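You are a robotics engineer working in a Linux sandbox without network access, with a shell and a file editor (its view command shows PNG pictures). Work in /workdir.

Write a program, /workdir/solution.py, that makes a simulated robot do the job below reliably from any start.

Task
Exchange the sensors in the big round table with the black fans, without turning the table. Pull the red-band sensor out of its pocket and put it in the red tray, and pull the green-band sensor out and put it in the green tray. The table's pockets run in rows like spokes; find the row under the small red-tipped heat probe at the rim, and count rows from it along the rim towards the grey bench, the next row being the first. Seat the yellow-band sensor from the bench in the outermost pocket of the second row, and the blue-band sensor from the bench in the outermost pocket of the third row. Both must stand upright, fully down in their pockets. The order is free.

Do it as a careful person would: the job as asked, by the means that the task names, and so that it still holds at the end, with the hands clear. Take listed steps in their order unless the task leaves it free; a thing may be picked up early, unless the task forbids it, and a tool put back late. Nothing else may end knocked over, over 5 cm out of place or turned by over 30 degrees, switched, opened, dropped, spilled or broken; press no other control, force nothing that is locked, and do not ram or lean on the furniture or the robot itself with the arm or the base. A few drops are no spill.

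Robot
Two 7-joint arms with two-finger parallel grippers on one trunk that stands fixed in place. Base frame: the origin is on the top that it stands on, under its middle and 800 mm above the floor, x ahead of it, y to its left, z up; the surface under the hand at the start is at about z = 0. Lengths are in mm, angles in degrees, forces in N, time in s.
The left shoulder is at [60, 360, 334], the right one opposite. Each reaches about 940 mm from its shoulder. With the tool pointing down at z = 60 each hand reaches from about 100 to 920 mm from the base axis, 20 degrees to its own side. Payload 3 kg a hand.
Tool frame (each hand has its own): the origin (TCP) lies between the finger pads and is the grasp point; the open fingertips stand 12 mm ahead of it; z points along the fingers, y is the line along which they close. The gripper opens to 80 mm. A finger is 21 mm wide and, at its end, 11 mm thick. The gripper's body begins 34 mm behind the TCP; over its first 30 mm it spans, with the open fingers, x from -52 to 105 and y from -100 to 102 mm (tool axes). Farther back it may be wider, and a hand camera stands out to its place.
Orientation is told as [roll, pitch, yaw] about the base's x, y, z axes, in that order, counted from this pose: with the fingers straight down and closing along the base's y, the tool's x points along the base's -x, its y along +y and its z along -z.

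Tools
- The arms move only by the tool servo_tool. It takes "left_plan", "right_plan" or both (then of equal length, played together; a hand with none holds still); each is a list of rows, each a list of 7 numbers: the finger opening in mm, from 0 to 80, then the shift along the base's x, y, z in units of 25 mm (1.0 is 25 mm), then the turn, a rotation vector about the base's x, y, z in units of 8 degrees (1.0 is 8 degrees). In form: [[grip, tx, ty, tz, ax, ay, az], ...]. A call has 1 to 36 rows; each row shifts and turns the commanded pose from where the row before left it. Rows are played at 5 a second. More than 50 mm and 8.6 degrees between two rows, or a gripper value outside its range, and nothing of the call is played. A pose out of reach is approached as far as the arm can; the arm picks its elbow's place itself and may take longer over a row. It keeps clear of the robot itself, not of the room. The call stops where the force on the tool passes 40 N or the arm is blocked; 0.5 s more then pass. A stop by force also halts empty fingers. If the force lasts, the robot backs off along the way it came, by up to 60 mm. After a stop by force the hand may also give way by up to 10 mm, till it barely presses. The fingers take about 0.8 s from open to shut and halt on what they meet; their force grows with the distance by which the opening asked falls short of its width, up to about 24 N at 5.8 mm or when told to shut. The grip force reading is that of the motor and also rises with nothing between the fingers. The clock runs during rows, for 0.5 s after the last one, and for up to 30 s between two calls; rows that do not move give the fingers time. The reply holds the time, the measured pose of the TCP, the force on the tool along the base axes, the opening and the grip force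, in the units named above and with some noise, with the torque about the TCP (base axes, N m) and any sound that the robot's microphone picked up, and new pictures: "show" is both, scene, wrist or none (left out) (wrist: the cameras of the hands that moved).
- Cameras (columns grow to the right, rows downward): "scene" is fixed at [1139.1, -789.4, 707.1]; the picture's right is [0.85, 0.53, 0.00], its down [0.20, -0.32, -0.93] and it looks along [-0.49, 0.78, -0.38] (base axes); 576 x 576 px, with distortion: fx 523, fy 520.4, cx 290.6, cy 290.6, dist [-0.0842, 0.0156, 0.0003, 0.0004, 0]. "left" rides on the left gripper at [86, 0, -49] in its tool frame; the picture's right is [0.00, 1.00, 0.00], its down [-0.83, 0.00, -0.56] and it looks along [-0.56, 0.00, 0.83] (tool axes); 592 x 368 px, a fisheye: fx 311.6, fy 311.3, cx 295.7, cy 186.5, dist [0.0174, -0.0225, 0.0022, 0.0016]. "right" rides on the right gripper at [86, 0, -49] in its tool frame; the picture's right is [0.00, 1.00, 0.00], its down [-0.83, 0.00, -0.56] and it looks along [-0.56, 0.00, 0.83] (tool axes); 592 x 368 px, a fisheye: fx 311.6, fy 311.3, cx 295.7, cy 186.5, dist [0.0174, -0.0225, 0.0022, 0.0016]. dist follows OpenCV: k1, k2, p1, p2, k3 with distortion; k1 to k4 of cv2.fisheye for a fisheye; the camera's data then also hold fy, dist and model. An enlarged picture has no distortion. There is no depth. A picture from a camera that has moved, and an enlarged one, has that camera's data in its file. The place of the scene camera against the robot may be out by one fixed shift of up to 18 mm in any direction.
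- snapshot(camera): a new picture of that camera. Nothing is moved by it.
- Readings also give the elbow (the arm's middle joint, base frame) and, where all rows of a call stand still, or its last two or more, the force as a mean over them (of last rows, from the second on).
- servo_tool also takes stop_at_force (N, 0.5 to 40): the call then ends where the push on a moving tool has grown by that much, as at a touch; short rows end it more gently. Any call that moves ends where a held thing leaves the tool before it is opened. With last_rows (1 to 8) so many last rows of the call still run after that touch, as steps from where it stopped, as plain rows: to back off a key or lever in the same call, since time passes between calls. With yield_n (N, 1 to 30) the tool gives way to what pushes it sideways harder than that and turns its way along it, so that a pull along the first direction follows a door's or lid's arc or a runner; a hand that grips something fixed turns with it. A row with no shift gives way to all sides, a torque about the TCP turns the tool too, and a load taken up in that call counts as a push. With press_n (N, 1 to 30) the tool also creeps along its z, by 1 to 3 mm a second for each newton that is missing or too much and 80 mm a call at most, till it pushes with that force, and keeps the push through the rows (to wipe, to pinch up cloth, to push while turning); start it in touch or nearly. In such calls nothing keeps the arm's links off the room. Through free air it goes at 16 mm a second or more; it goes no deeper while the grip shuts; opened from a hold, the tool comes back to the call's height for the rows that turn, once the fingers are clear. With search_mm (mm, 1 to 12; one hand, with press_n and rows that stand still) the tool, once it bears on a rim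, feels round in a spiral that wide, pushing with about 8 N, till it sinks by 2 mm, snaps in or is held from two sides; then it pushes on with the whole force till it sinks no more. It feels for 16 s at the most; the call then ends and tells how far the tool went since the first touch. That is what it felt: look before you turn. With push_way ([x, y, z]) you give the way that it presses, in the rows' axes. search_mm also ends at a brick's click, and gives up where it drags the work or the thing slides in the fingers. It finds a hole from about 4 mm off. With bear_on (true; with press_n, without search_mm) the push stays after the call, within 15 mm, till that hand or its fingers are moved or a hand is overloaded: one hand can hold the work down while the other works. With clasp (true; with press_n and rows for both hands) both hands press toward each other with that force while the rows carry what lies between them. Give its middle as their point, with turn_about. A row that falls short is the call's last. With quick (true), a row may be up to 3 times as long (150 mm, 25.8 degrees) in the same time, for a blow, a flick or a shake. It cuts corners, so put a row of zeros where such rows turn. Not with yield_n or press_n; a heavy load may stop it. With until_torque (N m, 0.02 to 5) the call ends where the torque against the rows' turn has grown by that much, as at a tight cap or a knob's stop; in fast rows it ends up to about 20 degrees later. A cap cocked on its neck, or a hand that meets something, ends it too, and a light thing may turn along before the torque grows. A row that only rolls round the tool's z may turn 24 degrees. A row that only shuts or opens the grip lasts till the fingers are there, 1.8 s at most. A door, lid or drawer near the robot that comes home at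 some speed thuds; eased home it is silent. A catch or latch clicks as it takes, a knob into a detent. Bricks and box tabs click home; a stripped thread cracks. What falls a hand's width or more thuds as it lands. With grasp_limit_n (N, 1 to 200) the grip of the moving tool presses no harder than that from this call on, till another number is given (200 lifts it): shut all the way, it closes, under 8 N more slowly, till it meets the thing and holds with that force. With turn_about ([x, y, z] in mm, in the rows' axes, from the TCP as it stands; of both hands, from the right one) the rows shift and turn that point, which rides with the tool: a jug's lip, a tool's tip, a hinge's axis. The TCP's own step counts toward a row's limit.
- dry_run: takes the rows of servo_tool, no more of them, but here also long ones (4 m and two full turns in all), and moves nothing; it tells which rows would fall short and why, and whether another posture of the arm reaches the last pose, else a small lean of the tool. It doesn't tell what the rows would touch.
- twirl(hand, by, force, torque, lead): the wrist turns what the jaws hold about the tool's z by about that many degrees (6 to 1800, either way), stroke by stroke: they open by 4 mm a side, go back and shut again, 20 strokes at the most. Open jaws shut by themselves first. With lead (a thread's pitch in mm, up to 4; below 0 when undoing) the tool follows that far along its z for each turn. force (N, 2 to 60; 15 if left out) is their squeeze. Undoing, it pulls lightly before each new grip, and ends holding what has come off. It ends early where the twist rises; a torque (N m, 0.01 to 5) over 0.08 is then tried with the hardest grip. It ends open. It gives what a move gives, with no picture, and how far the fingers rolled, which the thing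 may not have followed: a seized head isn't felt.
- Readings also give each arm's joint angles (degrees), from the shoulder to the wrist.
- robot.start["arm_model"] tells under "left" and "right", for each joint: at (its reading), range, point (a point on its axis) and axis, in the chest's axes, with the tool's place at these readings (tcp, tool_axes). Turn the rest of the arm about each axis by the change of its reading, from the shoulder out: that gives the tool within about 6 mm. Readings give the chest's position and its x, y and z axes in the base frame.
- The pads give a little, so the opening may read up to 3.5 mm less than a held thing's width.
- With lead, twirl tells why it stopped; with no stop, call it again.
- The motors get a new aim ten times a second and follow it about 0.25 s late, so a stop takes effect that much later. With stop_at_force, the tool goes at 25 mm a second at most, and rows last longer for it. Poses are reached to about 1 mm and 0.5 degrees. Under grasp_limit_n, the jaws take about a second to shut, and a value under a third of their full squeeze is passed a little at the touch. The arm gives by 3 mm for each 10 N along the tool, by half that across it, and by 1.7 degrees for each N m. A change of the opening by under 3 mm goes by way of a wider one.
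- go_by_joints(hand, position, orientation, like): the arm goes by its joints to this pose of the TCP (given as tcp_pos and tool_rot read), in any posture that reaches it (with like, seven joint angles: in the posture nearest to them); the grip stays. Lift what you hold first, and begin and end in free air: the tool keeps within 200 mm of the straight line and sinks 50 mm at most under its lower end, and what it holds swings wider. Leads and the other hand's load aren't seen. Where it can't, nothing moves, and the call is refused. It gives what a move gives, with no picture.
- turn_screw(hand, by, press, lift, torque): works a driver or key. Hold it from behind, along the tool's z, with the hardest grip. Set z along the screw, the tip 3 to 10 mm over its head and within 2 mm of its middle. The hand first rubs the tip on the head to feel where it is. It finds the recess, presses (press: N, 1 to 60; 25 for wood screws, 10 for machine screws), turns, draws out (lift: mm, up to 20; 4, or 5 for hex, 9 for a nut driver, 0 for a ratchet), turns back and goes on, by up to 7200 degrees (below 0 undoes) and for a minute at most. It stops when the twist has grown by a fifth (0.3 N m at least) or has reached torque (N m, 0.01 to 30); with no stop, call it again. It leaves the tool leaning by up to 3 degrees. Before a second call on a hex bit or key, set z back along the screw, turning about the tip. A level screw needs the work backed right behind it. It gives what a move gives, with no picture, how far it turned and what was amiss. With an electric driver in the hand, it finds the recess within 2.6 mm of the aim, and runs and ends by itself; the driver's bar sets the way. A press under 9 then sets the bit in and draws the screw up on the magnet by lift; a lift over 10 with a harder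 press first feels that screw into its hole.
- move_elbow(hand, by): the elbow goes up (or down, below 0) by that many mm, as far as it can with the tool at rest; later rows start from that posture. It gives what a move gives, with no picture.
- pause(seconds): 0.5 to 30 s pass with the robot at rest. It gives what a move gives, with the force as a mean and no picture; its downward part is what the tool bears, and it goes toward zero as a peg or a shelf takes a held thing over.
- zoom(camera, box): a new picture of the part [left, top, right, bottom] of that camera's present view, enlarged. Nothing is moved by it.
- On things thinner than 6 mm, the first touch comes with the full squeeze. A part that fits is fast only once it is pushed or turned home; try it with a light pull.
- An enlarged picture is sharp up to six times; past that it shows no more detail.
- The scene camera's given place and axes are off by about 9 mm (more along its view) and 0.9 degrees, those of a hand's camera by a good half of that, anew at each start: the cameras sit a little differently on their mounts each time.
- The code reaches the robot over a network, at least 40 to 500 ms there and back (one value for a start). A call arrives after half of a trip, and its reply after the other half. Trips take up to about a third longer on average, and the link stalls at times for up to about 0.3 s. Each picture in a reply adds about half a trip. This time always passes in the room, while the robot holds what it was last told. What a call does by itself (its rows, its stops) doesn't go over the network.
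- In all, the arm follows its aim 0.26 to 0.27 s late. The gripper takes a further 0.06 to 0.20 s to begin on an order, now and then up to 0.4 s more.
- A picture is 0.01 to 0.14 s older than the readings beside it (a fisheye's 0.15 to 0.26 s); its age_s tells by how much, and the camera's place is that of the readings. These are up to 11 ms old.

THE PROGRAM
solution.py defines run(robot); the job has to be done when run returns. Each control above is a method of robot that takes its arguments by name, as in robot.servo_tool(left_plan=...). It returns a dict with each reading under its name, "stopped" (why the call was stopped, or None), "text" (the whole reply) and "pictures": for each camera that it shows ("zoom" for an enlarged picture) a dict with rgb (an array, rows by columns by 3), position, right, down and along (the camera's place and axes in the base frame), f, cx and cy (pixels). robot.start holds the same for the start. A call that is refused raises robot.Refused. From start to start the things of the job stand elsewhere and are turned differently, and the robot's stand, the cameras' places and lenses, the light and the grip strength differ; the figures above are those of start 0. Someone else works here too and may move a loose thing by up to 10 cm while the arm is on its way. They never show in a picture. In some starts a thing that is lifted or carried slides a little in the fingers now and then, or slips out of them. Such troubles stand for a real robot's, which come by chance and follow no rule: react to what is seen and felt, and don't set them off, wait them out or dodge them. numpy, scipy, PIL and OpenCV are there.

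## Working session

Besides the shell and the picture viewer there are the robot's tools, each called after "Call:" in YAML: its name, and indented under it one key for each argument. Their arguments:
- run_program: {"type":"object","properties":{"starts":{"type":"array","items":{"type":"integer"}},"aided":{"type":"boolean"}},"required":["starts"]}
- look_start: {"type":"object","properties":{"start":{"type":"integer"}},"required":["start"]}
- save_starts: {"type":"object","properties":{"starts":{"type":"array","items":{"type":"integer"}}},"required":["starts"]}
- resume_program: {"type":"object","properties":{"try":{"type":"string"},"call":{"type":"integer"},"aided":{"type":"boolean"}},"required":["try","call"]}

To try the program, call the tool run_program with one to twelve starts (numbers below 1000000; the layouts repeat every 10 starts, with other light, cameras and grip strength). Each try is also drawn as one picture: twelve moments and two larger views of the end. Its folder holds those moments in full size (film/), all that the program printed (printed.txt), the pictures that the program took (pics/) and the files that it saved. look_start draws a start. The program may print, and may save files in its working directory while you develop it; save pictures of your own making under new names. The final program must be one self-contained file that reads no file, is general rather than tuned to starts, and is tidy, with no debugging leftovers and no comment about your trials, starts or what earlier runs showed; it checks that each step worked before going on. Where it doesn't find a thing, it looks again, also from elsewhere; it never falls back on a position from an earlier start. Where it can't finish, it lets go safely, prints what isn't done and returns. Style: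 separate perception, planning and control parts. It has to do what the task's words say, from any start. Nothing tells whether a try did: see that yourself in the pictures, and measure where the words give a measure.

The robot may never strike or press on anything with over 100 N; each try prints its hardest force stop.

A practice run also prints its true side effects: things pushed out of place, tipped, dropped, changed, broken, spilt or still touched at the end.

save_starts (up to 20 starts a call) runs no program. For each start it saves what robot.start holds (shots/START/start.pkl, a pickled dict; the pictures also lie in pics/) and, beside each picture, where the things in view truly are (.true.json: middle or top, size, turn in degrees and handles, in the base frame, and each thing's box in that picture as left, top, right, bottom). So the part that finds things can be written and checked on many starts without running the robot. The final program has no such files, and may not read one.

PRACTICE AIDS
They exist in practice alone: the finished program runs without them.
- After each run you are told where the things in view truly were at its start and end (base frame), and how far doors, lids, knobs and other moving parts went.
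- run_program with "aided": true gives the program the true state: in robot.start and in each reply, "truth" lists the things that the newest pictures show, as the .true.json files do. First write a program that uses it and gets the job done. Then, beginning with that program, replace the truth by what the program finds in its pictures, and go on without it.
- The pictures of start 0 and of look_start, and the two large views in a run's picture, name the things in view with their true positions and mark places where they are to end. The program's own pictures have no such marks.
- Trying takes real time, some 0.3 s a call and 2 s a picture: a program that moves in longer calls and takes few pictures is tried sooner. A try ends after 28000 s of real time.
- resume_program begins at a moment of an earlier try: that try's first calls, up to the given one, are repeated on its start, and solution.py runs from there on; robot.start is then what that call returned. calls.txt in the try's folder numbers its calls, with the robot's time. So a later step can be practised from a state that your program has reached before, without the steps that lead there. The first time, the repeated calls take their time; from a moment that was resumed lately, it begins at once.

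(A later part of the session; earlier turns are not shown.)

```bash
cd /workdir; cat src/22_plan.py
```

```text
def palm_points():
    """Outline of the gripper's body, its camera and the last link, in the tool frame."""
    camera = box_points([-13, -13, -13], [13, 13, 13]) @ turn([0, -34, 0]).T + [92, 0, -65]
    link = (45 * unit(np.arange(0, 360, 20.0)) + np.arange(-250, -105, 18.0)[:, None, None] * UP).reshape(-1, 3)
    return np.vstack([box_points([-18, -95, -42], [18, 95, -34], 9), box_points([-20, -103, -110], [20, 103, -42], 12),
                      box_points([-52, -14, -82], [-29, 14, -44]), camera, link])


PALM = palm_points()
SENSOR_POINTS = box_points([*-SENSOR_HALF, 0], [*SENSOR_HALF, SENSOR_HEIGHT])


def prism_distance(outline, z, low, high):
    """Distance from an upright prism, given the signed distance from its outline."""
    above = np.maximum(z - high, low - z)
    return np.hypot(np.maximum(outline, 0), np.maximum(above, 0)) + np.minimum(np.maximum(outline, above), 0)


def rod_distance(points, start, end, radius):
    share = np.clip((points - start) @ (end - start) / np.sum((end - start) ** 2), 0, 1)
    return np.linalg.norm(points - start - share[:, None] * (end - start), axis=1) - radius


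class World:
    """What is known of the room, and how far points are from it."""

    LAYER = 6.0
    CLUTTER = 15.0      # height of the flat things on the bench that the gripper's body keeps above

    def __init__(self, shoulder):
        self.shoulder = shoulder
        self.table = None
        self.trays, self.sensors = {}, {}
        self.last_seen = {}     # where each sensor was last seen or let go
        self.grid = self.fixtures = None

    @property
    def bench(self):
        """A point in the middle of the things on the bench."""
        places = [pose.p for pose in [*self.trays.values(), *self.sensors.values()] if pose.p[2] < TABLE_Z / 2]
        return np.mean(places or [np.zeros(3)], 0) * [1, 1, 0]

    def level_under(self, point):
        return TABLE_Z + 4 if np.linalg.norm((point - self.table.centre)[:2]) < TABLE_RADIUS + 60 else 0.0

    def set_fixtures(self, grid, heights):
        levels = np.arange(0, 240, self.LAYER)
        free = (levels[:, None, None] > heights) | (heights == 0)
        free[0, 0, 0] = False
        self.grid = grid
        self.fixtures = ndimage.distance_transform_edt(free, sampling=[self.LAYER, grid.step, grid.step])

    def distance(self, points, skip=None):
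        """Distances of points from everything but the bench top, the robot and one sensor."""
        z = points[:, 2]
        found = [np.full(len(points), 200.0)]
        if self.fixtures is not None:
            cells = [np.maximum(z, 0) / self.LAYER, *self.grid.cells(points)]
            found.append(ndimage.map_coordinates(self.fixtures, cells, order=1, cval=200.0))
        if self.table:
            found += self._table_distances(points)
        for pose in self.trays.values():
            wall = np.abs(rounded_box_distance(pose.inverse().place(points)[:, :2], TRAY_HALF - 1.5, 4.0)) - 1.5
            found.append(prism_distance(wall, z, 0, TRAY_HEIGHT))
        for colour, pose in self.sensors.items():
            if colour != skip:
                local = pose.inverse().place(points)
                outline = rounded_box_distance(local[:, :2], SENSOR_HALF, 5.0)
                found.append(prism_distance(outline, local[:, 2], 0, SENSOR_HEIGHT))
        return np.min(found, 0)

    def _table_distances(self, points):
        table, probe = self.table, self.table.probe_row
        out = points - table.centre
        radius = np.hypot(out[:, 0], out[:, 1])
        if radius.min() > PROBE_RADIUS + 200:
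            return []
        off_row = np.radians(np.abs(wrap(bearing(out) - probe, ROW_PITCH))) * radius
        post = table.at(probe, TABLE_RADIUS, PROBE_HEIGHT), table.at(probe, TABLE_RADIUS, PROBE_TOP)
        return [prism_distance(radius - TABLE_RADIUS, out[:, 2], -TABLE_Z, 0),
                prism_distance(np.maximum(radius - BAR_END, off_row - BAR_HALF_WIDTH - 1), out[:, 2], 0, BAR_HEIGHT),
                prism_distance(radius - FAN_RADIUS, out[:, 2], *FAN_HEIGHTS),
                rod_distance(points, table.at(probe, BAR_END, PROBE_HEIGHT), table.at(probe, PROBE_RADIUS, PROBE_HEIGHT), 8),
                rod_distance(points, *post, 8),
                rod_distance(points, post[1], table.at(probe + 6, FAN_RADIUS, PROBE_TOP), 9)]

    def room(self, tool, opening, skip=None, load=None):
        """How much room the hand has at a pose; the fingers, being better known, are allowed closer."""
        fingers, palm = tool.place(finger_points(opening)), tool.place(PALM)
        if load is not None:
            fingers = np.vstack([fingers, (tool @ load).place(SENSOR_POINTS)])
        points = np.vstack([fingers, palm])
        distance = np.minimum(self.distance(points, skip), np.r_[fingers[:, 2], palm[:, 2] - self.CLUTTER])
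        for foot, radius in ((np.zeros(2), 55), (self.shoulder[:2], 95)):
            distance = np.minimum(distance, np.linalg.norm(points[:, :2] - foot, axis=1) - radius)
        return min(distance[:len(fingers)].min() * 2 + 2, distance[len(fingers):].min())


@dataclass
class Approach:
    """The way of the tool to a goal and back; joints is the posture at its hover pose."""
    goal: Pose
    joints: np.ndarray = None
    room: float = 0.0
    strain: float = 0.0

    @property
    def hover(self):
        return self.goal.shifted(25 * UP - 50 * self.goal.R[:, 2])

    @property
    def behind(self):
        return self.goal.shifted(-28 * self.goal.R[:, 2])

    @property
    def above(self):
        return self.goal.shifted((POCKET_DEPTH + 3) * UP)


@dataclass
class Grasp:
    tool: Pose          # in the sensor's frame
    width: float
    cost: float

    @property
    def opening(self):
        return self.width + 14


def grasps(sensor, skews):
    """Ways to take hold of a sensor that stands or lies, across its ends or across its faces."""
    upright, support = sensor.tilt < 45, sensor.place(SENSOR_POINTS)[:, 2].min()
    for side, skew, spin in itertools.product((90, -90, 0, 180), skews, (180, 0)):
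        for lean in range(0, 71, 5) if upright else range(50, 131, 10):
            axes = tool_axes(side + skew, lean, spin)
            down = -(sensor.R @ axes)[2, 2]
            if down < 0.35 or (side % 180 == 0 and (abs(skew) > 10 or not upright)):
                continue
            tool = Pose(np.array([0, 0, 28.0 if upright else 21.0]) - 4 * axes[:, 2], axes)
            lowest = (sensor @ tool).place(finger_points(30))[:, 2].min()
            tool = tool.shifted(-max(0, support + 1.5 - lowest) / down * axes[:, 2])
            yield Grasp(tool, 26.0 if side % 180 else 10.4, 0.2 * abs(skew) + (0 if side % 180 else 2) + (spin == 0))


class Planner:
    """Chooses grasps and ways that keep clear of the room."""

    LEAST, PLENTY = 3.0, 14.0   # room that must be there, and room beyond which more is no gain

    def __init__(self, arm, world):
        self.arm, self.world = arm, world

    def arm_room(self, joints):
        links = self.arm.links(joints)
        return min(self.world.distance(links).min(), links[:, 2].min() - self.world.CLUTTER) - self.arm.LINK_RADIUS

    def posture(self, pose):
        return next((joints for joints in self.arm.postures(pose) if self.arm_room(joints) > self.PLENTY), None)

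    def strain(self, joints):
        """How awkward a posture is."""
        return abs(joints[2]) / 12 + max(0, abs(joints[4]) - 80) / 12 + max(0, 22 - self.arm.slack(joints)) / 3

    def approach(self, goal, opening, skip=None):
        """The approach to a tool pose, or None if it is blocked or out of reach."""
        way = Approach(goal)
        way.room = min(self.world.room(pose, opening, skip) for pose in (goal, way.behind, way.above, way.hover))
        if way.room < self.LEAST:
            return None
        for joints in sorted(itertools.islice(self.arm.postures(goal), 5), key=self.strain):
            if self.arm_room(joints) > self.PLENTY:
                above = self.arm.follow(joints, way.above)
                way.joints = None if above is None else self.arm.follow(above, way.hover)
                if way.joints is not None:
                    way.strain = max(self.strain(joints), self.strain(way.joints))
                    return way
        return None

    def _best(self, options, skip=None):
        """The best of (cost, tool poses, opening, choice) options as (choice, first approach), or None."""
        rated = []
        for cost, goals, opening, choice in options:
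            if all(self.arm.within_reach(goal) for goal in goals):
                room = min(self.world.room(goal, opening, skip) for goal in goals)
                if room >= self.LEAST:
                    rated.append((cost - min(room, self.PLENTY), cost, goals, opening, choice))
        best, best_cost = None, np.inf
        for least_cost, cost, goals, opening, choice in sorted(rated, key=lambda option: option[0]):
            if least_cost > best_cost - 0.5:
                break
            ways = list(itertools.takewhile(bool, (self.approach(goal, opening, skip) for goal in goals)))
            if len(ways) == len(goals):
                cost += sum(way.strain for way in ways) - min(self.PLENTY, *(way.room for way in ways))
                if cost < best_cost:
                    best, best_cost = (choice, ways[0]), cost
        return best

    def pick(self, colour):
        """A (grasp, approach) for a sensor, or None."""
        sensor = self.world.sensors[colour]
        skews, lean = (np.arange(-25, 26, 2.5), 50) if sensor.p[2] > TABLE_Z / 2 else ((0,), 0)
        return self._best(((grasp.cost + 0.1 * abs(tool_lean(sensor @ grasp.tool) - lean), [sensor @ grasp.tool], grasp.opening, grasp)
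                           for grasp in grasps(sensor, skews)), colour)

    def pick_to_seat(self, colour, seat, sensor=None):
        """A (grasp, approach) with which a sensor can then be seated, or None."""
        sensor = sensor or self.world.sensors[colour]
        return self._best(((grasp.cost + 0.3 * abs(tool_lean(grasp.tool) - 43), [sensor @ grasp.tool, place @ grasp.tool], grasp.opening, grasp)
                           for grasp in grasps(sensor, (0,)) for place in both_ways(seat)), colour)

    def stand(self, places, load, opening):
        """A (place, approach) to stand the held sensor at one of some places, or None."""
        return self._best((0, [place @ load.inverse()], opening, place) for place in places)

    def lay_in_tray(self, tray, load, opening):
        """The approach that lays the held sensor in the middle of a tray, or None."""
        options = []
        for heading, lean, gap in itertools.product(range(0, 360, 15), (-15, 0, 15, 30, 40), (1.5, 7)):
            tool = Pose(np.zeros(3), tool_axes(tray.yaw + heading, lean, 180))
            sensor = (tool @ load).place(SENSOR_POINTS)
            lowest = min(sensor[:, 2].min(), tool.place(finger_points(opening))[:, 2].min() - 1.5)
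            goal = tool.shifted([*(tray.p - 0.7 * sensor.mean(0))[:2], TRAY_FLOOR + gap - lowest])
            options.append((0.3 * (sensor[:, 2].mean() - lowest) + 0.1 * abs(lean) + 0.7 * gap, [goal], opening, None))
        best = self._best(options)

    def viewpoints(self, point, distance, camera, start):
        """Postures that show a point from above and from different sides, the handiest first."""
        options = []
        for heading, (lean, spin) in itertools.product(range(0, 360, 30), ((-15, 0), (50, 180), (18, 180))):
            axes = tool_axes(heading, lean, spin)
            sight = axes @ camera.R[:, 2]
            pose = Pose(point - distance * sight - axes @ camera.p, axes)
            joints = self.posture(pose) if self.world.room(pose, 80) > 25 else None
            if joints is not None:
                options.append((np.abs(joints - start).max() / 20 + self.strain(joints), sight, joints))
        used = []
        for _, sight, joints in sorted(options, key=lambda option: option[0]):
            if all(np.linalg.norm(sight - other) > 0.3 for other in used):
                used.append(sight)
                yield joints

    def route(self, start, goal, opening, load=None):
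        """Postures that lead from one posture to another through free air, or None."""
        def room(joints):
            return min(self.world.room(self.arm.pose(joints), opening, load=load), self.arm_room(joints))

        def clear(one, other):
            count = int(np.abs(other - one).max() / 2) + 2
            return all(room(joints) > wanted for joints in np.linspace(one, other, count)[1:-1])

        def raised(joints, height):
            pose = self.arm.pose(joints)
            inward = normalized((self.arm.shoulder - pose.p) * [1, 1, 0]) * (np.linalg.norm(pose.p - self.arm.shoulder) > 600)
            return self.arm.follow(joints, pose.shifted(height * (UP + 0.8 * inward))) if height else joints

        wanted = min(25.0, room(start) - 2, room(goal) - 2)
        for rise, fall in sorted(itertools.product((0, 50, 110, 180), repeat=2), key=sum):
            way = [start, raised(start, rise), raised(goal, fall), goal]
            if all(joints is not None for joints in way) and all(clear(*leg) for leg in zip(way, way[1:])):
                return [other for one, other in zip(way, way[1:]) if other is not one]
        return None
```

```bash
cd /workdir; cat src/30_control.py src/40_job.py
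```

```text
# ================================================================ control

class Hand:
    """One arm with its gripper and camera."""

    def __init__(self, robot, side):
        self.robot, self.side = robot, side
        self.reading = robot.start
        self.arm = Arm(robot.start, side)
        self.camera = HandCamera()
        self.aim, self.grip = self.pose, 80.0
        self.wide = self._view(robot.start, side)
        self.camera_mount = self.pose.inverse() @ self.wide.told

    def _read(self, name):
        return np.array(self.reading[f"{self.side}_{name}"], float)

    @property
    def pose(self):
        axes = Rotation.from_euler("xyz", self._read("tool_rot"), degrees=True).as_matrix()
        return Pose(self._read("tcp_pos"), axes @ TOOL_DOWN)

    @property
    def joints(self):
        return self._read("joint angles")

    @property
    def opening(self):
        return float(self._read("gripper_width"))

    def _note(self, reply, aim):
        """Take in the reply to a move; tells whether the move got to its aim."""
        self.reading, self.wide = reply, None
        arrived = not reply["stopped"] and self.pose.near(aim, 4.0, 3.0)
        self.aim = aim if arrived else self.pose
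        return arrived

    def line(self, goal, step=20.0, touch=None):
        """Move straight to a pose, or till a touch of so many newtons; tells whether it got there."""
        shift, twist = self.aim.gap_to(goal)
        count = int(max(np.linalg.norm(shift) / step, np.linalg.norm(twist) / 5)) + 1
        row = [self.grip, *(shift / 25 / count).tolist(), *(twist / 8 / count).tolist()]
        rows = [row] * count + [[self.grip] + [0.0] * 6]
        options = {"stop_at_force": touch} if touch else {}
        for first in range(0, len(rows), 36):
            reply = self.robot.servo_tool(**{f"{self.side}_plan": rows[first:first + 36]}, **options)
            if reply["stopped"]:
                break
        return self._note(reply, goal)

    def swing(self, joints):
        """Go to a posture by the joints; tells whether it got there."""
        goal = self.arm.pose(joints)
        angles = Rotation.from_matrix(goal.R @ TOOL_DOWN).as_euler("xyz", degrees=True)
        try:
            reply = self.robot.go_by_joints(hand=self.side, position=goal.p.tolist(), orientation=angles.tolist(),
                                            like=joints.tolist())
        except self.robot.Refused:
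            return False
        return self._note(reply, goal)

    def set_grip(self, opening):
        self.grip = float(opening)
        self._note(self.robot.servo_tool(**{f"{self.side}_plan": [[self.grip] + [0.0] * 6] * 4}), self.aim)

    def look(self):
        """The wide view from where the hand is."""
        if self.wide is None:
            self.wide = self._view(self.robot.snapshot(camera=self.side), self.side)
        return self.wide

    def look_at(self, point, radius):
        """An enlarged view of what lies within a radius of a point; None if that is out of sight."""
        wide = self.look()
        if not wide.sees(point, 12):
            return None
        half = np.clip(1.15 * radius * wide.f[0] / np.linalg.norm(point - wide.pose.p), 42, 150)
        middle = np.clip(wide.project(point), half, wide.size - half)
        box = np.r_[middle - half, middle + half].round().astype(int).tolist()
        return self._view(self.robot.zoom(camera=self.side, box=box), "zoom")

    def _view(self, reply, name):
        return View(reply["pictures"][name], self.camera, self.pose, self.opening)


class Pilot:
    """Moves a hand through the room, and minds what it holds."""

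    def __init__(self, hand, planner):
        self.hand, self.planner, self.world = hand, planner, planner.world
        self.held = None    # colour of the sensor in the fingers
        self.load = None    # its pose in the tool frame

    def _check(self, arrived, before):
        """Raise if a move has lost the sensor or was stopped."""
        if self.held and not arrived:
            self.hand.set_grip(0)
        if self.held and self.hand.opening < 6:
            colour, place = self.held, (self.hand.pose if not arrived else before) @ self.load
            self.held = self.load = None
            self.world.last_seen[colour] = place.p
            raise Trouble(f"the {colour} sensor slipped out of the fingers")
        if not arrived:
            raise Trouble(f"the arm did not get to its place ({self.hand.reading['stopped']})")

    def go(self, pose, step=20.0, touch=None):
        before = self.hand.pose
        self._check(self.hand.line(pose, step, touch), before)

    def creep(self, pose, touch=6.0):
        self.go(pose, 5.0, touch)

    def lower(self, pose):
        """Go gently to a pose or till something is touched on the way."""
        self.hand.line(pose, 2.0, 2.5)
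        self._check(True, self.hand.pose)

    def travel(self, joints):
        """Go to a posture through free air."""
        for _ in range(2):
            route = self.planner.route(self.hand.joints, joints, self.hand.opening, self.load)
            if route is not None:
                break
            self.back_off()
        else:
            raise Trouble("no free way was found")
        for posture in route:
            before = self.hand.pose
            self._check(self.hand.swing(posture), before)
        self.hand.set_grip(self.hand.grip)

    def back_off(self):
        """Leave a tight place by the way with the most room."""
        pose = self.hand.pose
        back = -pose.R[:, 2]

        def room(shift):
            return sum(min(self.world.room(pose.shifted(t * shift), self.hand.opening, load=self.load), 25.0)
                       for t in (0.15, 0.3, 0.6, 1.0))

        shifts = [60 * normalized(back * (1 - share) + UP * share) for share in (0.5, 0.0, 1.0)]
        self.creep(pose.shifted(max(shifts, key=room)), 12.0)

    def close_on(self, colour, grasp):
        """Shut the fingers; tells whether they hold a thing as wide as the sensor."""
        self.hand.set_grip(0)
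        if abs(self.hand.opening - grasp.width) > 3.5:
            self.hand.set_grip(grasp.opening)
            return False
        self.held, self.load = colour, grasp.tool.inverse()
        del self.world.sensors[colour]
        return True

    def release(self, opening):
        colour, place = self.held, self.hand.pose @ self.load
        self.held = self.load = None
        self.hand.set_grip(opening)
        self.world.last_seen[colour] = place.p
        return place


# ==================================================================== job

class Scout:
    """Takes the camera to where it is needed and keeps the world up to date."""

    # Places of the tool, and its heading, lean and spin.
    BENCH_VIEWS = (((560, 420, 330), (10, -25, 0)), ((560, 80, 330), (0, -25, 0)), ((480, 480, 330), (-80, -15, 0)),
                   ((450, 130, 330), (-100, -15, 0)), ((330, 150, 330), (-140, -22, 0)), ((420, 470, 330), (-175, -12, 0)),
                   ((540, 400, 300), (-20, 25, 180)), ((560, 110, 300), (-20, 30, 180)))
    TABLE_VIEWS = (((800, 240, 300), (20, 45, 180)), ((780, 380, 300), (20, 40, 180)), ((750, 480, 300), (30, 40, 180)),
                   ((790, 340, 300), (25, -5, 0)))
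    SHIFTS = ((0, 0, 0), (-50, 90, 0), (30, -90, 0))

    def __init__(self, pilot):
        self.pilot, self.hand, self.planner, self.world = pilot, pilot.hand, pilot.planner, pilot.world

    def _sightings(self, level, reach=380):
        """The standing sensors on a level that show from here."""
        wide = self.hand.look()
        grid = Grid.around(wide.on_level(wide.centre, level + SENSOR_HEIGHT), reach, 1.0)
        found = []
        for _, spot in spot_connectors(wide, grid, level, 0.25, 3):
            view = self.hand.look_at(spot.p + 30 * UP, 35)
            sighting = view and standing_sensor(view, spot.p)
            if sighting and sighting.colour:
                found.append(sighting)
        return found

    def _tour(self, views, shift, level, sightings):
        pictures = []
        for place, angles in views:
            joints = self.planner.posture(Pose(np.add(place, shift, dtype=float), tool_axes(*angles)))
            if joints is not None:
                self.pilot.travel(joints)
                pictures.append(self.hand.look())
                sightings += self._sightings(level)
        return pictures

    def survey(self):
        """Look over the bench and the table, set the camera right by the sensors, and find everything."""
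        world, sightings, bench, table = self.world, [], [], []
        for shift in self.SHIFTS:
            if len(world.trays) < 2 or not {"yellow", "blue"} <= set(world.sensors):
                bench += self._tour(self.BENCH_VIEWS, shift, 0.0, sightings)
            if not world.table or not {"red", "green"} <= set(world.sensors):
                table += self._tour(self.TABLE_VIEWS, shift, TABLE_Z + 4, sightings)
            world.sensors = calibrate(sightings, self.hand.camera)
            world.table = find_table(table)
            for view in bench:
                self._note_trays(view)
            if world.table and len(world.trays) == 2 and len(world.sensors) == 4:
                break
        if not world.table:
            raise Trouble("the table and its probe were not found")
        world.last_seen = {colour: pose.p for colour, pose in world.sensors.items()}
        eyes = np.array([view.pose.p for view in bench])
        grid = Grid(eyes.min(0) - 350, eyes.max(0) + 300, 3.0)
        world.set_fixtures(grid, fixture_heights(bench, grid))

    def _note_trays(self, view):
        seen = {colour: find_tray(view, colour) for colour in TRAY_OF}
        self.world.trays.update({colour: pose for colour, pose in seen.items() if pose})
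        return [colour for colour, pose in seen.items() if pose]

    def _note_sensor(self, colour, pose):
        known = self.world.sensors.get(colour, pose)
        self.world.sensors[colour] = facing(pose, known)
        self.world.last_seen[colour] = pose.p

    def glance(self, level=0.0):
        """Take note of the trays and the standing sensors that show from here; gives those sensors' colours."""
        self._note_trays(self.hand.look())
        seen = [s for s in self._sightings(level, 260) if s.colour != self.pilot.held]
        for sighting in seen:
            self._note_sensor(sighting.colour, sighting.pose)
        return [sighting.colour for sighting in seen]

    def confirm(self, colour):
        """Look closely at a sensor where it was last seen; tells whether it is there."""
        known = self.world.sensors[colour]
        view = self.hand.look_at(known.place([0, 0, 28]), 35)
        sighting = view and standing_sensor(view, known.p)
        if sighting and (sighting.colour == colour or (not sighting.colour and np.linalg.norm(sighting.pose.p - known.p) < 6)):
            self._note_sensor(colour, sighting.pose)
            return True
        return False

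    def views_of(self, point, distance, count):
        """Bring the camera over a point, from a different side each time."""
        for joints in itertools.islice(self.planner.viewpoints(point, distance, self.hand.camera_mount, self.hand.joints), count):
            self.pilot.travel(joints)
            yield self.hand.look()

    def find_sensor(self, colour):
        """Look for a sensor that is not where it was."""
        self.world.sensors.pop(colour, None)
        self.hand.set_grip(80)
        last = self.world.last_seen.get(colour, self.world.bench)
        level = self.world.level_under(last)
        for _ in self.views_of(np.r_[last[:2], level], 280, 3):
            if colour in self.glance(level):
                return
        raise Trouble(f"the {colour} sensor was not found")

    def find_tray(self, colour):
        """Make sure of a tray's place, from here or else from higher up."""
        if colour in self._note_trays(self.hand.look()):
            return
        last = self.world.trays[colour].p if colour in self.world.trays else self.world.bench
        for view in itertools.chain(self.views_of(last, 300, 2), self.views_of(last, 430, 3)):
            if colour in self._note_trays(view):
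                return
        raise Trouble(f"the {colour} tray was not found")

    def check_load(self):
        """Measure how the sensor lies in the fingers; tells whether that could be seen."""
        expected = self.hand.pose @ self.pilot.load
        view = self.hand.look_at(expected.place([0, 0, 30]), 30)
        pose = view and held_sensor(view, expected, self.pilot.held)
        if pose:
            self.pilot.load = self.hand.pose.inverse() @ pose
        return bool(pose)

    def pocket(self, expected):
        view = self.hand.look_at(expected.p + POCKET_DEPTH * UP, 36)
        return view and find_pocket(view, expected)


class Job:
    def __init__(self, robot):
        self.hand, self.idle_hand = Hand(robot, "left"), Hand(robot, "right")
        self.world = World(self.hand.arm.shoulder)
        self.planner = Planner(self.hand.arm, self.world)
        self.pilot = Pilot(self.hand, self.planner)
        self.scout = Scout(self.pilot)
        self.seats, self.done = {}, set()

    def prepare(self):
        self.idle_hand.line(Pose(self.idle_hand.arm.shoulder + [340, -60, 50], tool_axes(0)), 35.0)
        self.scout.survey()
        table = self.world.table
        self.seats = {colour: table.pocket(table.row_towards(self.world.bench, count)) for colour, count in ROW_OF.items()}

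    def take(self, colour, plan):
        """Pick a sensor up; plan gives the grasp and the approach for its present place."""
        world, pilot, scout = self.world, self.pilot, self.scout
        for _ in range(6):
            if colour not in world.sensors:
                scout.find_sensor(colour)
            planned, choice = world.sensors[colour], plan()
            if choice is None:
                raise Trouble(f"there is no room to take hold of the {colour} sensor")
            grasp, way = choice
            pilot.travel(way.joints)
            self.hand.set_grip(grasp.opening)
            scout.glance(world.level_under(planned.p))
            if not scout.confirm(colour):
                del world.sensors[colour]
                continue
            way = Approach(world.sensors[colour] @ grasp.tool)
            if not planned.near(world.sensors[colour], 8, 6) or world.room(way.goal, grasp.opening, colour) < 1:
                continue
            if self._reach_in(colour, grasp, way):
                way = Approach(self.hand.aim)
                pilot.creep(way.above, 15.0)
                pilot.go(way.hover, 10.0)
                return grasp
            pilot.creep(way.behind)
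            pilot.go(way.hover)
        raise Trouble(f"the {colour} sensor could not be picked up")

    def _reach_in(self, colour, grasp, way):
        """From the hover pose to the shut fingers, looking again on the way."""
        planned = self.world.sensors[colour]
        self.pilot.creep(way.behind)
        if not (self.scout.confirm(colour) and planned.near(self.world.sensors[colour], 4, 4)):
            return False
        self.pilot.creep(self.world.sensors[colour] @ grasp.tool, 4.0)
        return self.pilot.close_on(colour, grasp)

    def put_in_tray(self, colour):
        world, pilot, scout = self.world, self.pilot, self.scout
        grasp = self.take(colour, lambda: self.planner.pick(colour))
        scout.check_load()
        opening = grasp.width + 12
        for _ in range(5):
            tray, load = world.trays[colour], pilot.load
            way = self.planner.lay_in_tray(tray, load, opening)
            if way is None:
                raise Trouble(f"the {colour} tray can't be reached")
            pilot.travel(way.joints)
            scout.check_load()
            scout.find_tray(colour)
            if not (tray.near(world.trays[colour], 5, 6, 180) and load.near(pilot.load, 4, 12) and self.hand.pose.near(way.hover, 5, 5)):
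                continue
            pilot.creep(way.behind)
            pilot.lower(way.goal)
            if self.hand.pose.near(way.goal, 8, 3):
                pilot.release(opening)
                pilot.creep(way.behind)
                pilot.go(way.hover)
                self.hand.look_at(tray.p, 70)
                return
            pilot.go(way.hover)
        raise Trouble(f"the {colour} sensor could not be laid in its tray")

    def seat(self, colour):
        pilot, scout = self.pilot, self.scout
        grasp = self.take(colour, lambda: self.planner.pick_to_seat(colour, self.seats[colour]))
        for _ in range(5):
            scout.check_load()
            choice = self.planner.stand(both_ways(self.seats[colour]), pilot.load, grasp.opening)
            if choice is None:
                raise Trouble(f"the {colour} sensor can't be brought to its pocket")
            way = choice[1]
            pilot.travel(way.joints)
            seat = scout.pocket(self.seats[colour])
            if seat and scout.check_load() and self._insert(seat):
                way = Approach(self.hand.aim)
                self.world.sensors[colour] = pilot.release(grasp.opening)
                pilot.creep(way.behind)
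                pilot.go(way.hover)
                if not self.is_seated(colour):
                    raise Trouble(f"the {colour} sensor is not properly seated")
                return
        raise Trouble(f"the {colour} sensor did not go into its pocket")

    def _insert(self, seat):
        """From the hover pose down into a pocket; tells whether the sensor is on its floor."""
        pilot = self.pilot
        seat = facing(seat, self.hand.pose @ pilot.load)
        way = Approach(seat @ pilot.load.inverse())
        if not self.hand.pose.near(way.hover, 15, 12):
            return False
        pilot.go(way.goal.shifted(20 * UP), 8.0)
        if self.scout.check_load():
            way = Approach(seat @ pilot.load.inverse())
            pilot.creep(way.above, 3.0)
            pilot.lower(way.goal.shifted(-2.5 * UP))
            self.scout.check_load()
            if (self.hand.pose @ pilot.load).near(seat, 3.5, 6):
                return True
            pilot.creep(way.goal.shifted(20 * UP), 15.0)
        pilot.go(way.hover, 10.0)
        return False

    def is_seated(self, colour):
        if not self.scout.confirm(colour):
            return False
        seat = self.scout.pocket(self.seats[colour]) or self.seats[colour]
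        off = seat.inverse() @ self.world.sensors[colour]
        print(off.p, off.yaw)
        return bool((np.abs(off.p) < 2.8).all() and abs(wrap(off.yaw, 180)) < 12)

    def work(self):
        self.prepare()
        for colour in TRAY_OF:
            self.put_in_tray(colour)
        for colour in sorted(ROW_OF, key=self.crowding):
            self.seat(colour)

    def crowding(self, colour):
        choice = colour in self.world.sensors and self.planner.pick_to_seat(colour, self.seats[colour])
        return -min(choice[1].room, self.planner.PLENTY) if choice else 0


def run(robot):
    Job(robot).work()
```

```bash
cd /workdir; cat runs/009_start20/log.txt; ls runs/009_start20 runs/009_start20/pics | head -80; cat dev/off.py dev/sheet.py dev/t14.py
```

```text
#102 survey cam [-3.9 -6.3  6.1  0.1  0.3 -0.2] table [1298.4  673.1  120. ] -122.4 blue:[397.6 187.3  -0.8] y64.5 t0.0 green:[821.2 521.7 123.2] y109.9 t0.0 red:[962.9 304.1 123.6] y138.9 t0.0 yellow:[360.6 236.3  -0.8] y101.8 t0.0 red:[553.6  79.5   0. ] y38.2 t0.0 green:[132.9 171.3   0. ] y112.5 t0.0
  #110 confirm red True [962.7 304.5 123.8] y139.0 t0.0
  #113 confirm red True [962.7 304.2 123.7] y139.0 t0.0
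#115 t296 close red True w25.6 h34 l60 load [-24.2  -0.   18. ] q[  8.  72.  -3.  44. -70.  35. -87.]
  #119 load True [-22.2   0.1  19.4] [ 0.9  0.6 -0.3] w25.3 at [927.6 280.2 174.4] y139.9 t0.5
  #123 load True [-22.4   0.2  19. ] [ 4.9  0.8 -2.6] w25.4 at [556.6  62.1  87.7] y-161.2 t59.3
  #123 tray red [552.   78.8   0. ] y38.4 t0.0
#126 t317 release [556.3  61.7  12.4] y-161.2 t59.3
  #136 confirm green True [820.9 521.6 123.4] y109.8 t0.0
  #139 confirm green True [820.9 521.7 123.5] y109.8 t0.0
#141 t340 close green True w26.6 h20 l45 load [-19.8  -0.   23.8] q[ -18.   44.   -0.   91.  -77.    1. -101.]
  #145 load True [-19.5   0.3  24.3] [ 0.   0.8 -0. ] w26.6 at [786.9 510.  185. ] y109.9 t0.6
  #149 load True [-24.8   1.   27.4] [-0.2  1.2  0.2] w26.6 at [147.2 139.7  61.9] y-157.6 t3.7
  #149 tray green [131.5 170.8   0. ] y113.0 t0.0
  #153 load True [-27.5   0.3  29.9] [ 0.4  2.4 -0.4] w26.6 at [162.5 157.8  63.5] y-111.6 t2.6
  #153 tray green [131.5 169.7   0. ] y112.5 t0.0
  #155 t374 STOP stopped in row 15 (left hand): the force on the tool changed by as much as was asked; the commanded pose now lies on the row's line, as far along as the tool got at [131.4 170.4  43.2] short [-0.3 -0.2 -1.9] F [-0.1  0.2  0.2] w26.6
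#156 t376 release [133.1 170.    2.6] y-111.6 t2.5
  #167 confirm blue True [397.2 187.   -0.6] y64.6 t0.0
  #170 confirm blue True [397.  186.8  -0.4] y64.6 t0.0
#172 t395 close blue True w26.8 h154 l40 load [-18.   -0.   25.4] q[ 27.  29.  -0. 129.   1.  62.   1.]
  #176 load True [-17.8   0.3  25.9] [ 0.1  1.  -0.1] w26.8 at [425.  172.4  62.7] y64.7 t0.9
pocket [-0.9 -0.6  0.2  1. ] 0.63
  #180 pocket [854.4 440.7 124.4] y-62.2 t0.0
  #181 load True [-16.4   0.2  27.2] [ 0.1  0.7 -0.1] w26.8 at [828.5 427.6 187.9] y-62.5 t0.3
  #184 load True [-16.1   0.4  27. ] [ 0.1  0.3 -0.1] w26.8 at [854.6 439.9 144.7] y-62.4 t0.5
  #186 t417 STOP stopped in row 8 (left hand): the force on the tool changed by as much as was asked; the commanded pose now lies on the row's line, as far along as the tool got at [849.5 437.6 154.3] short [ 0.4  1.1 -1.4] F [0.6 0.4 0.1] w26.8
  #188 load True [-15.5   0.1  26.4] [ 0.2  0.2 -0.2] w26.8 at [854.  439.8 124.1] y-62.3 t0.1
#189 t421 release [854.  439.8 124.1] y-62.3 t0.1
  #193 confirm blue True [854.1 439.8 123.5] y-62.4 t0.0
pocket [-0.7 -0.5  0.2  1. ] 0.59
  #194 pocket [854.6 440.8 124.4] y-62.2 t0.0
#194 seated blue True
  #200 confirm yellow True [360.2 235.7  -0.4] y101.8 t0.0
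  #203 confirm yellow True [360.3 236.   -0.5] y101.7 t0.0
#205 t443 close yellow True w26.6 h-168 l40 load [-18.   -0.   25.4] q[ 14.  23.   1. 142.  20.  54.   9.]
  #209 load False [-18.   -0.   25.4] [0. 0. 0.] w26.6 at [391.9 241.8  62.6] y101.6 t0.1
pocket [-0.1 -0.2  0.8  1. ] 0.61
  #213 pocket [902.2 367.6 124.2] y-51.6 t0.0
  #214 load True [-21.6   0.1  36.4] [-0.  -6.6  0.1] w20.4 at [880.4 350.4 176.6] y-52.3 t6.5
  #217 load True [-22.3   0.5  36.6] [-0.1 -6.7  0.1] w20.4 at [902.5 366.2 143.6] y-51.8 t0.2
  #219 t465 STOP stopped in row 8 (left hand): the force on the tool changed by as much as was asked; the commanded pose now lies on the row's line, as far along as the tool got at [893.6 361.5 164.3] short [-0.6 -0.6 -1.3] F [-0.2 -0.1  0.2] w20.4
  #221 load True [-22.    0.3  35.9] [-0.1 -7.1  0.1] w20.4 at [902.5 368.2 123.7] y-51.8 t0.4
#222 t469 release [902.5 368.2 123.7] y-51.8 t0.4
  #226 confirm yellow True [902.7 368.2 123.6] y-51.7 t0.0
pocket [ 0.  -0.4  0.8  1. ] 0.59
  #227 pocket [902.3 367.4 124.5] y-51.6 t0.0
#227 seated yellow True
runs/009_start20:
calls.txt
err.npy
film
film.png
log.txt
pics
printed.txt
solution.py

runs/009_start20/pics:
000_left.json
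000_left.png
000_right.json
000_right.png
000_scene.json
000_scene.png
005_left.json
005_left.png
006_zoom.json
006_zoom.png
010_left.json
010_left.png
011_zoom.json
011_zoom.png
013_zoom.json
013_zoom.png
014_zoom.json
014_zoom.png
018_left.json
018_left.png
019_zoom.json
019_zoom.png
023_left.json
023_left.png
024_zoom.json
024_zoom.png
026_zoom.json
026_zoom.png
029_left.json
029_left.png
030_zoom.json
030_zoom.png
032_zoom.json
032_zoom.png
036_left.json
036_left.png
037_zoom.json
037_zoom.png
039_zoom.json
039_zoom.png
040_zoom.json
040_zoom.png
044_left.json
044_left.png
045_zoom.json
045_zoom.png
049_left.json
049_left.png
050_zoom.json
050_zoom.png
052_zoom.json
052_zoom.png
053_zoom.json
053_zoom.png
057_left.json
057_left.png
058_zoom.json
058_zoom.png
060_zoom.json
060_zoom.png
063_left.json
063_left.png
064_zoom.json
064_zoom.png
066_zoom.json
066_zoom.png
067_zoom.json
067_zoom.png
070_left.json
import sys,json,glob,time,pickle
sys.path.insert(0,'/workdir/dev')
exec(compile(''.join(open(f).read() for f in sorted(glob.glob('/workdir/src/*.py'))),'all','exec'))
from sheet import sheet
CAM_IN_TOOL=Pose(np.array([86.,0,-49]),Rotation.from_matrix(np.array([[0,1,0],[-.827,0,-.562],[-.562,0,.827]]).T).as_matrix())
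def loadpic(f,cam,opening=80):
    p=json.load(open(f[:-4]+'.json'));p['rgb']=cv2.imread(f)[:,:,::-1]
    t=Pose(np.array(p['position']),Rotation.from_matrix(np.array([p['right'],p['down'],p['along']]).T).as_matrix())
    v=View(p,cam,t@CAM_IN_TOOL.inverse(),opening);v.name=f.split('/')[-1][:-4];return v
def truth(start):
    T={}
    for c in('scene','left','right'):
        for t in json.load(open(f'/workdir/shots/{start%10}/pics/000_{c}.true.json'))['things']: T.setdefault(t['name'],t)
    return T
np.set_printoptions(suppress=True,precision=2,linewidth=160)
def survey(run):
    cam=HandCamera();V=[loadpic(f,cam) for f in sorted(glob.glob(f'/workdir/runs/{run}/pics/*_left.png'))[1:]]
    import os
    if os.path.exists(f'/workdir/runs/{run}/err.npy'): cam.error=np.load(f'/workdir/runs/{run}/err.npy')
    return cam,V
def loadpkl(f,cam,opening=80):
    p=pickle.load(open(f,'rb'))
    t=Pose(np.array(p['position']),Rotation.from_matrix(np.array([p['right'],p['down'],p['along']]).T).as_matrix())
    return View(p,cam,t@CAM_IN_TOOL.inverse(),opening)
def draw(v,pts,col=(0,255,255),im=None,r=1):
    im=v.rgb[:,:,::-1].copy() if im is None else im
    for p in v.project(pts).reshape(-1,2): cv2.circle(im,(int(round(p[0])),int(round(p[1]))),r,col,-1)
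    return im
LOG=print
import sys,cv2,numpy as np
def sheet(files,out,cols,scale=1):
    ims=[cv2.imread(f) if isinstance(f,str) else f for f in files]
    ims=[cv2.resize(i,None,fx=scale,fy=scale,interpolation=cv2.INTER_AREA if scale<1 else cv2.INTER_CUBIC) for i in ims]
    h=max(i.shape[0] for i in ims);w=max(i.shape[1] for i in ims)
    rows=(len(ims)+cols-1)//cols
    S=np.zeros((rows*h,cols*w,3),np.uint8)
    for k,i in enumerate(ims):
        r,c=divmod(k,cols);S[r*h:r*h+i.shape[0],c*w:c*w+i.shape[1]]=i
    cv2.imwrite(out,S)
if __name__=='__main__':
    sheet(sys.argv[4:],sys.argv[1],int(sys.argv[2]),float(sys.argv[3]))
exec(open('dev/off.py').read())
st=pickle.load(open('shots/0/start.pkl','rb'));arm=Arm(st,'left')
def world(s):
    T=truth(s);W=World(arm.shoulder);d=np.array(T['fifth outer pocket']['top'])-[901,367,124]
    W.table=Table(np.array([1293.5,676.5,120])+d,-121.7)
    g=Grid([0,-250],[800,850],3.);xy=g.xy-d[:2]
    h=55.*((abs(xy[...,0]-560)<95)&(xy[...,1]<22))+22*((abs(xy[...,0]-518)<22)&(xy[...,1]<-10))+130*(np.hypot(xy[...,0]-400,xy[...,1]-1080)<340)
    W.set_fixtures(g,h)
    for c in('red','green'):t=T[c+' sorting tray'];W.trays[c]=Pose.upright([*t['centre'][:2],0],t['yaw'])
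    for c in BAND_RGB:t=T[c+'-band sensor'];W.sensors[c]=Pose.upright(np.array(t['centre'])-18*UP,t['yaw'])
    return W
def desc(W,w,op,c):
    R=w.goal.R;return f"h{bearing(R[:,2]):.0f} l{tool_lean(w.goal):.0f} {'F' if R[2,0]>0 else 'U'} room{w.room:.0f} {w.joints.round().astype(int).tolist()}"
if __name__=='__main__':
  for s in range(10):
    W=world(s);P=Planner(arm,W);q=P.posture(Pose(np.array([780.,400,300]),tool_axes(15,40,180)))
    def go(w,op,load=None):
        global q
        r=P.route(q,w.joints,op,load);q=w.joints;return 'NOROUTE' if r is None else len(r)
    for c in('red','green'):
        t=time.time();r=P.pick(c)
        if r is None: print(s,c,'NONE');continue
        g,w=r;a=desc(W,w,g.opening,c),go(w,g.opening);del W.sensors[c];w2=P.lay_in_tray(W.trays[c],g.tool.inverse(),g.width+10)
        print(s,c,g.width,*a,'|',w2 and desc(W,w2,g.opening,c),w2 and go(w2,26,g.tool.inverse()),round(time.time()-t,1))
    for c,k in(('yellow',2),('blue',3)):
        seat=W.table.pocket(W.table.row_towards(np.zeros(3),k));t=time.time();r=P.pick_to_seat(c,seat)
        if r is None: print(s,c,'NONE');continue
        g,w=r;a=desc(W,w,g.opening,c),go(w,g.opening);del W.sensors[c];pl,w2=P.stand(both_ways(seat),g.tool.inverse(),g.width+10)
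        print(s,c,*a,'|',desc(W,w2,g.opening,c),go(w2,26,g.tool.inverse()),round(time.time()-t,1));W.sensors[c]=seat
```

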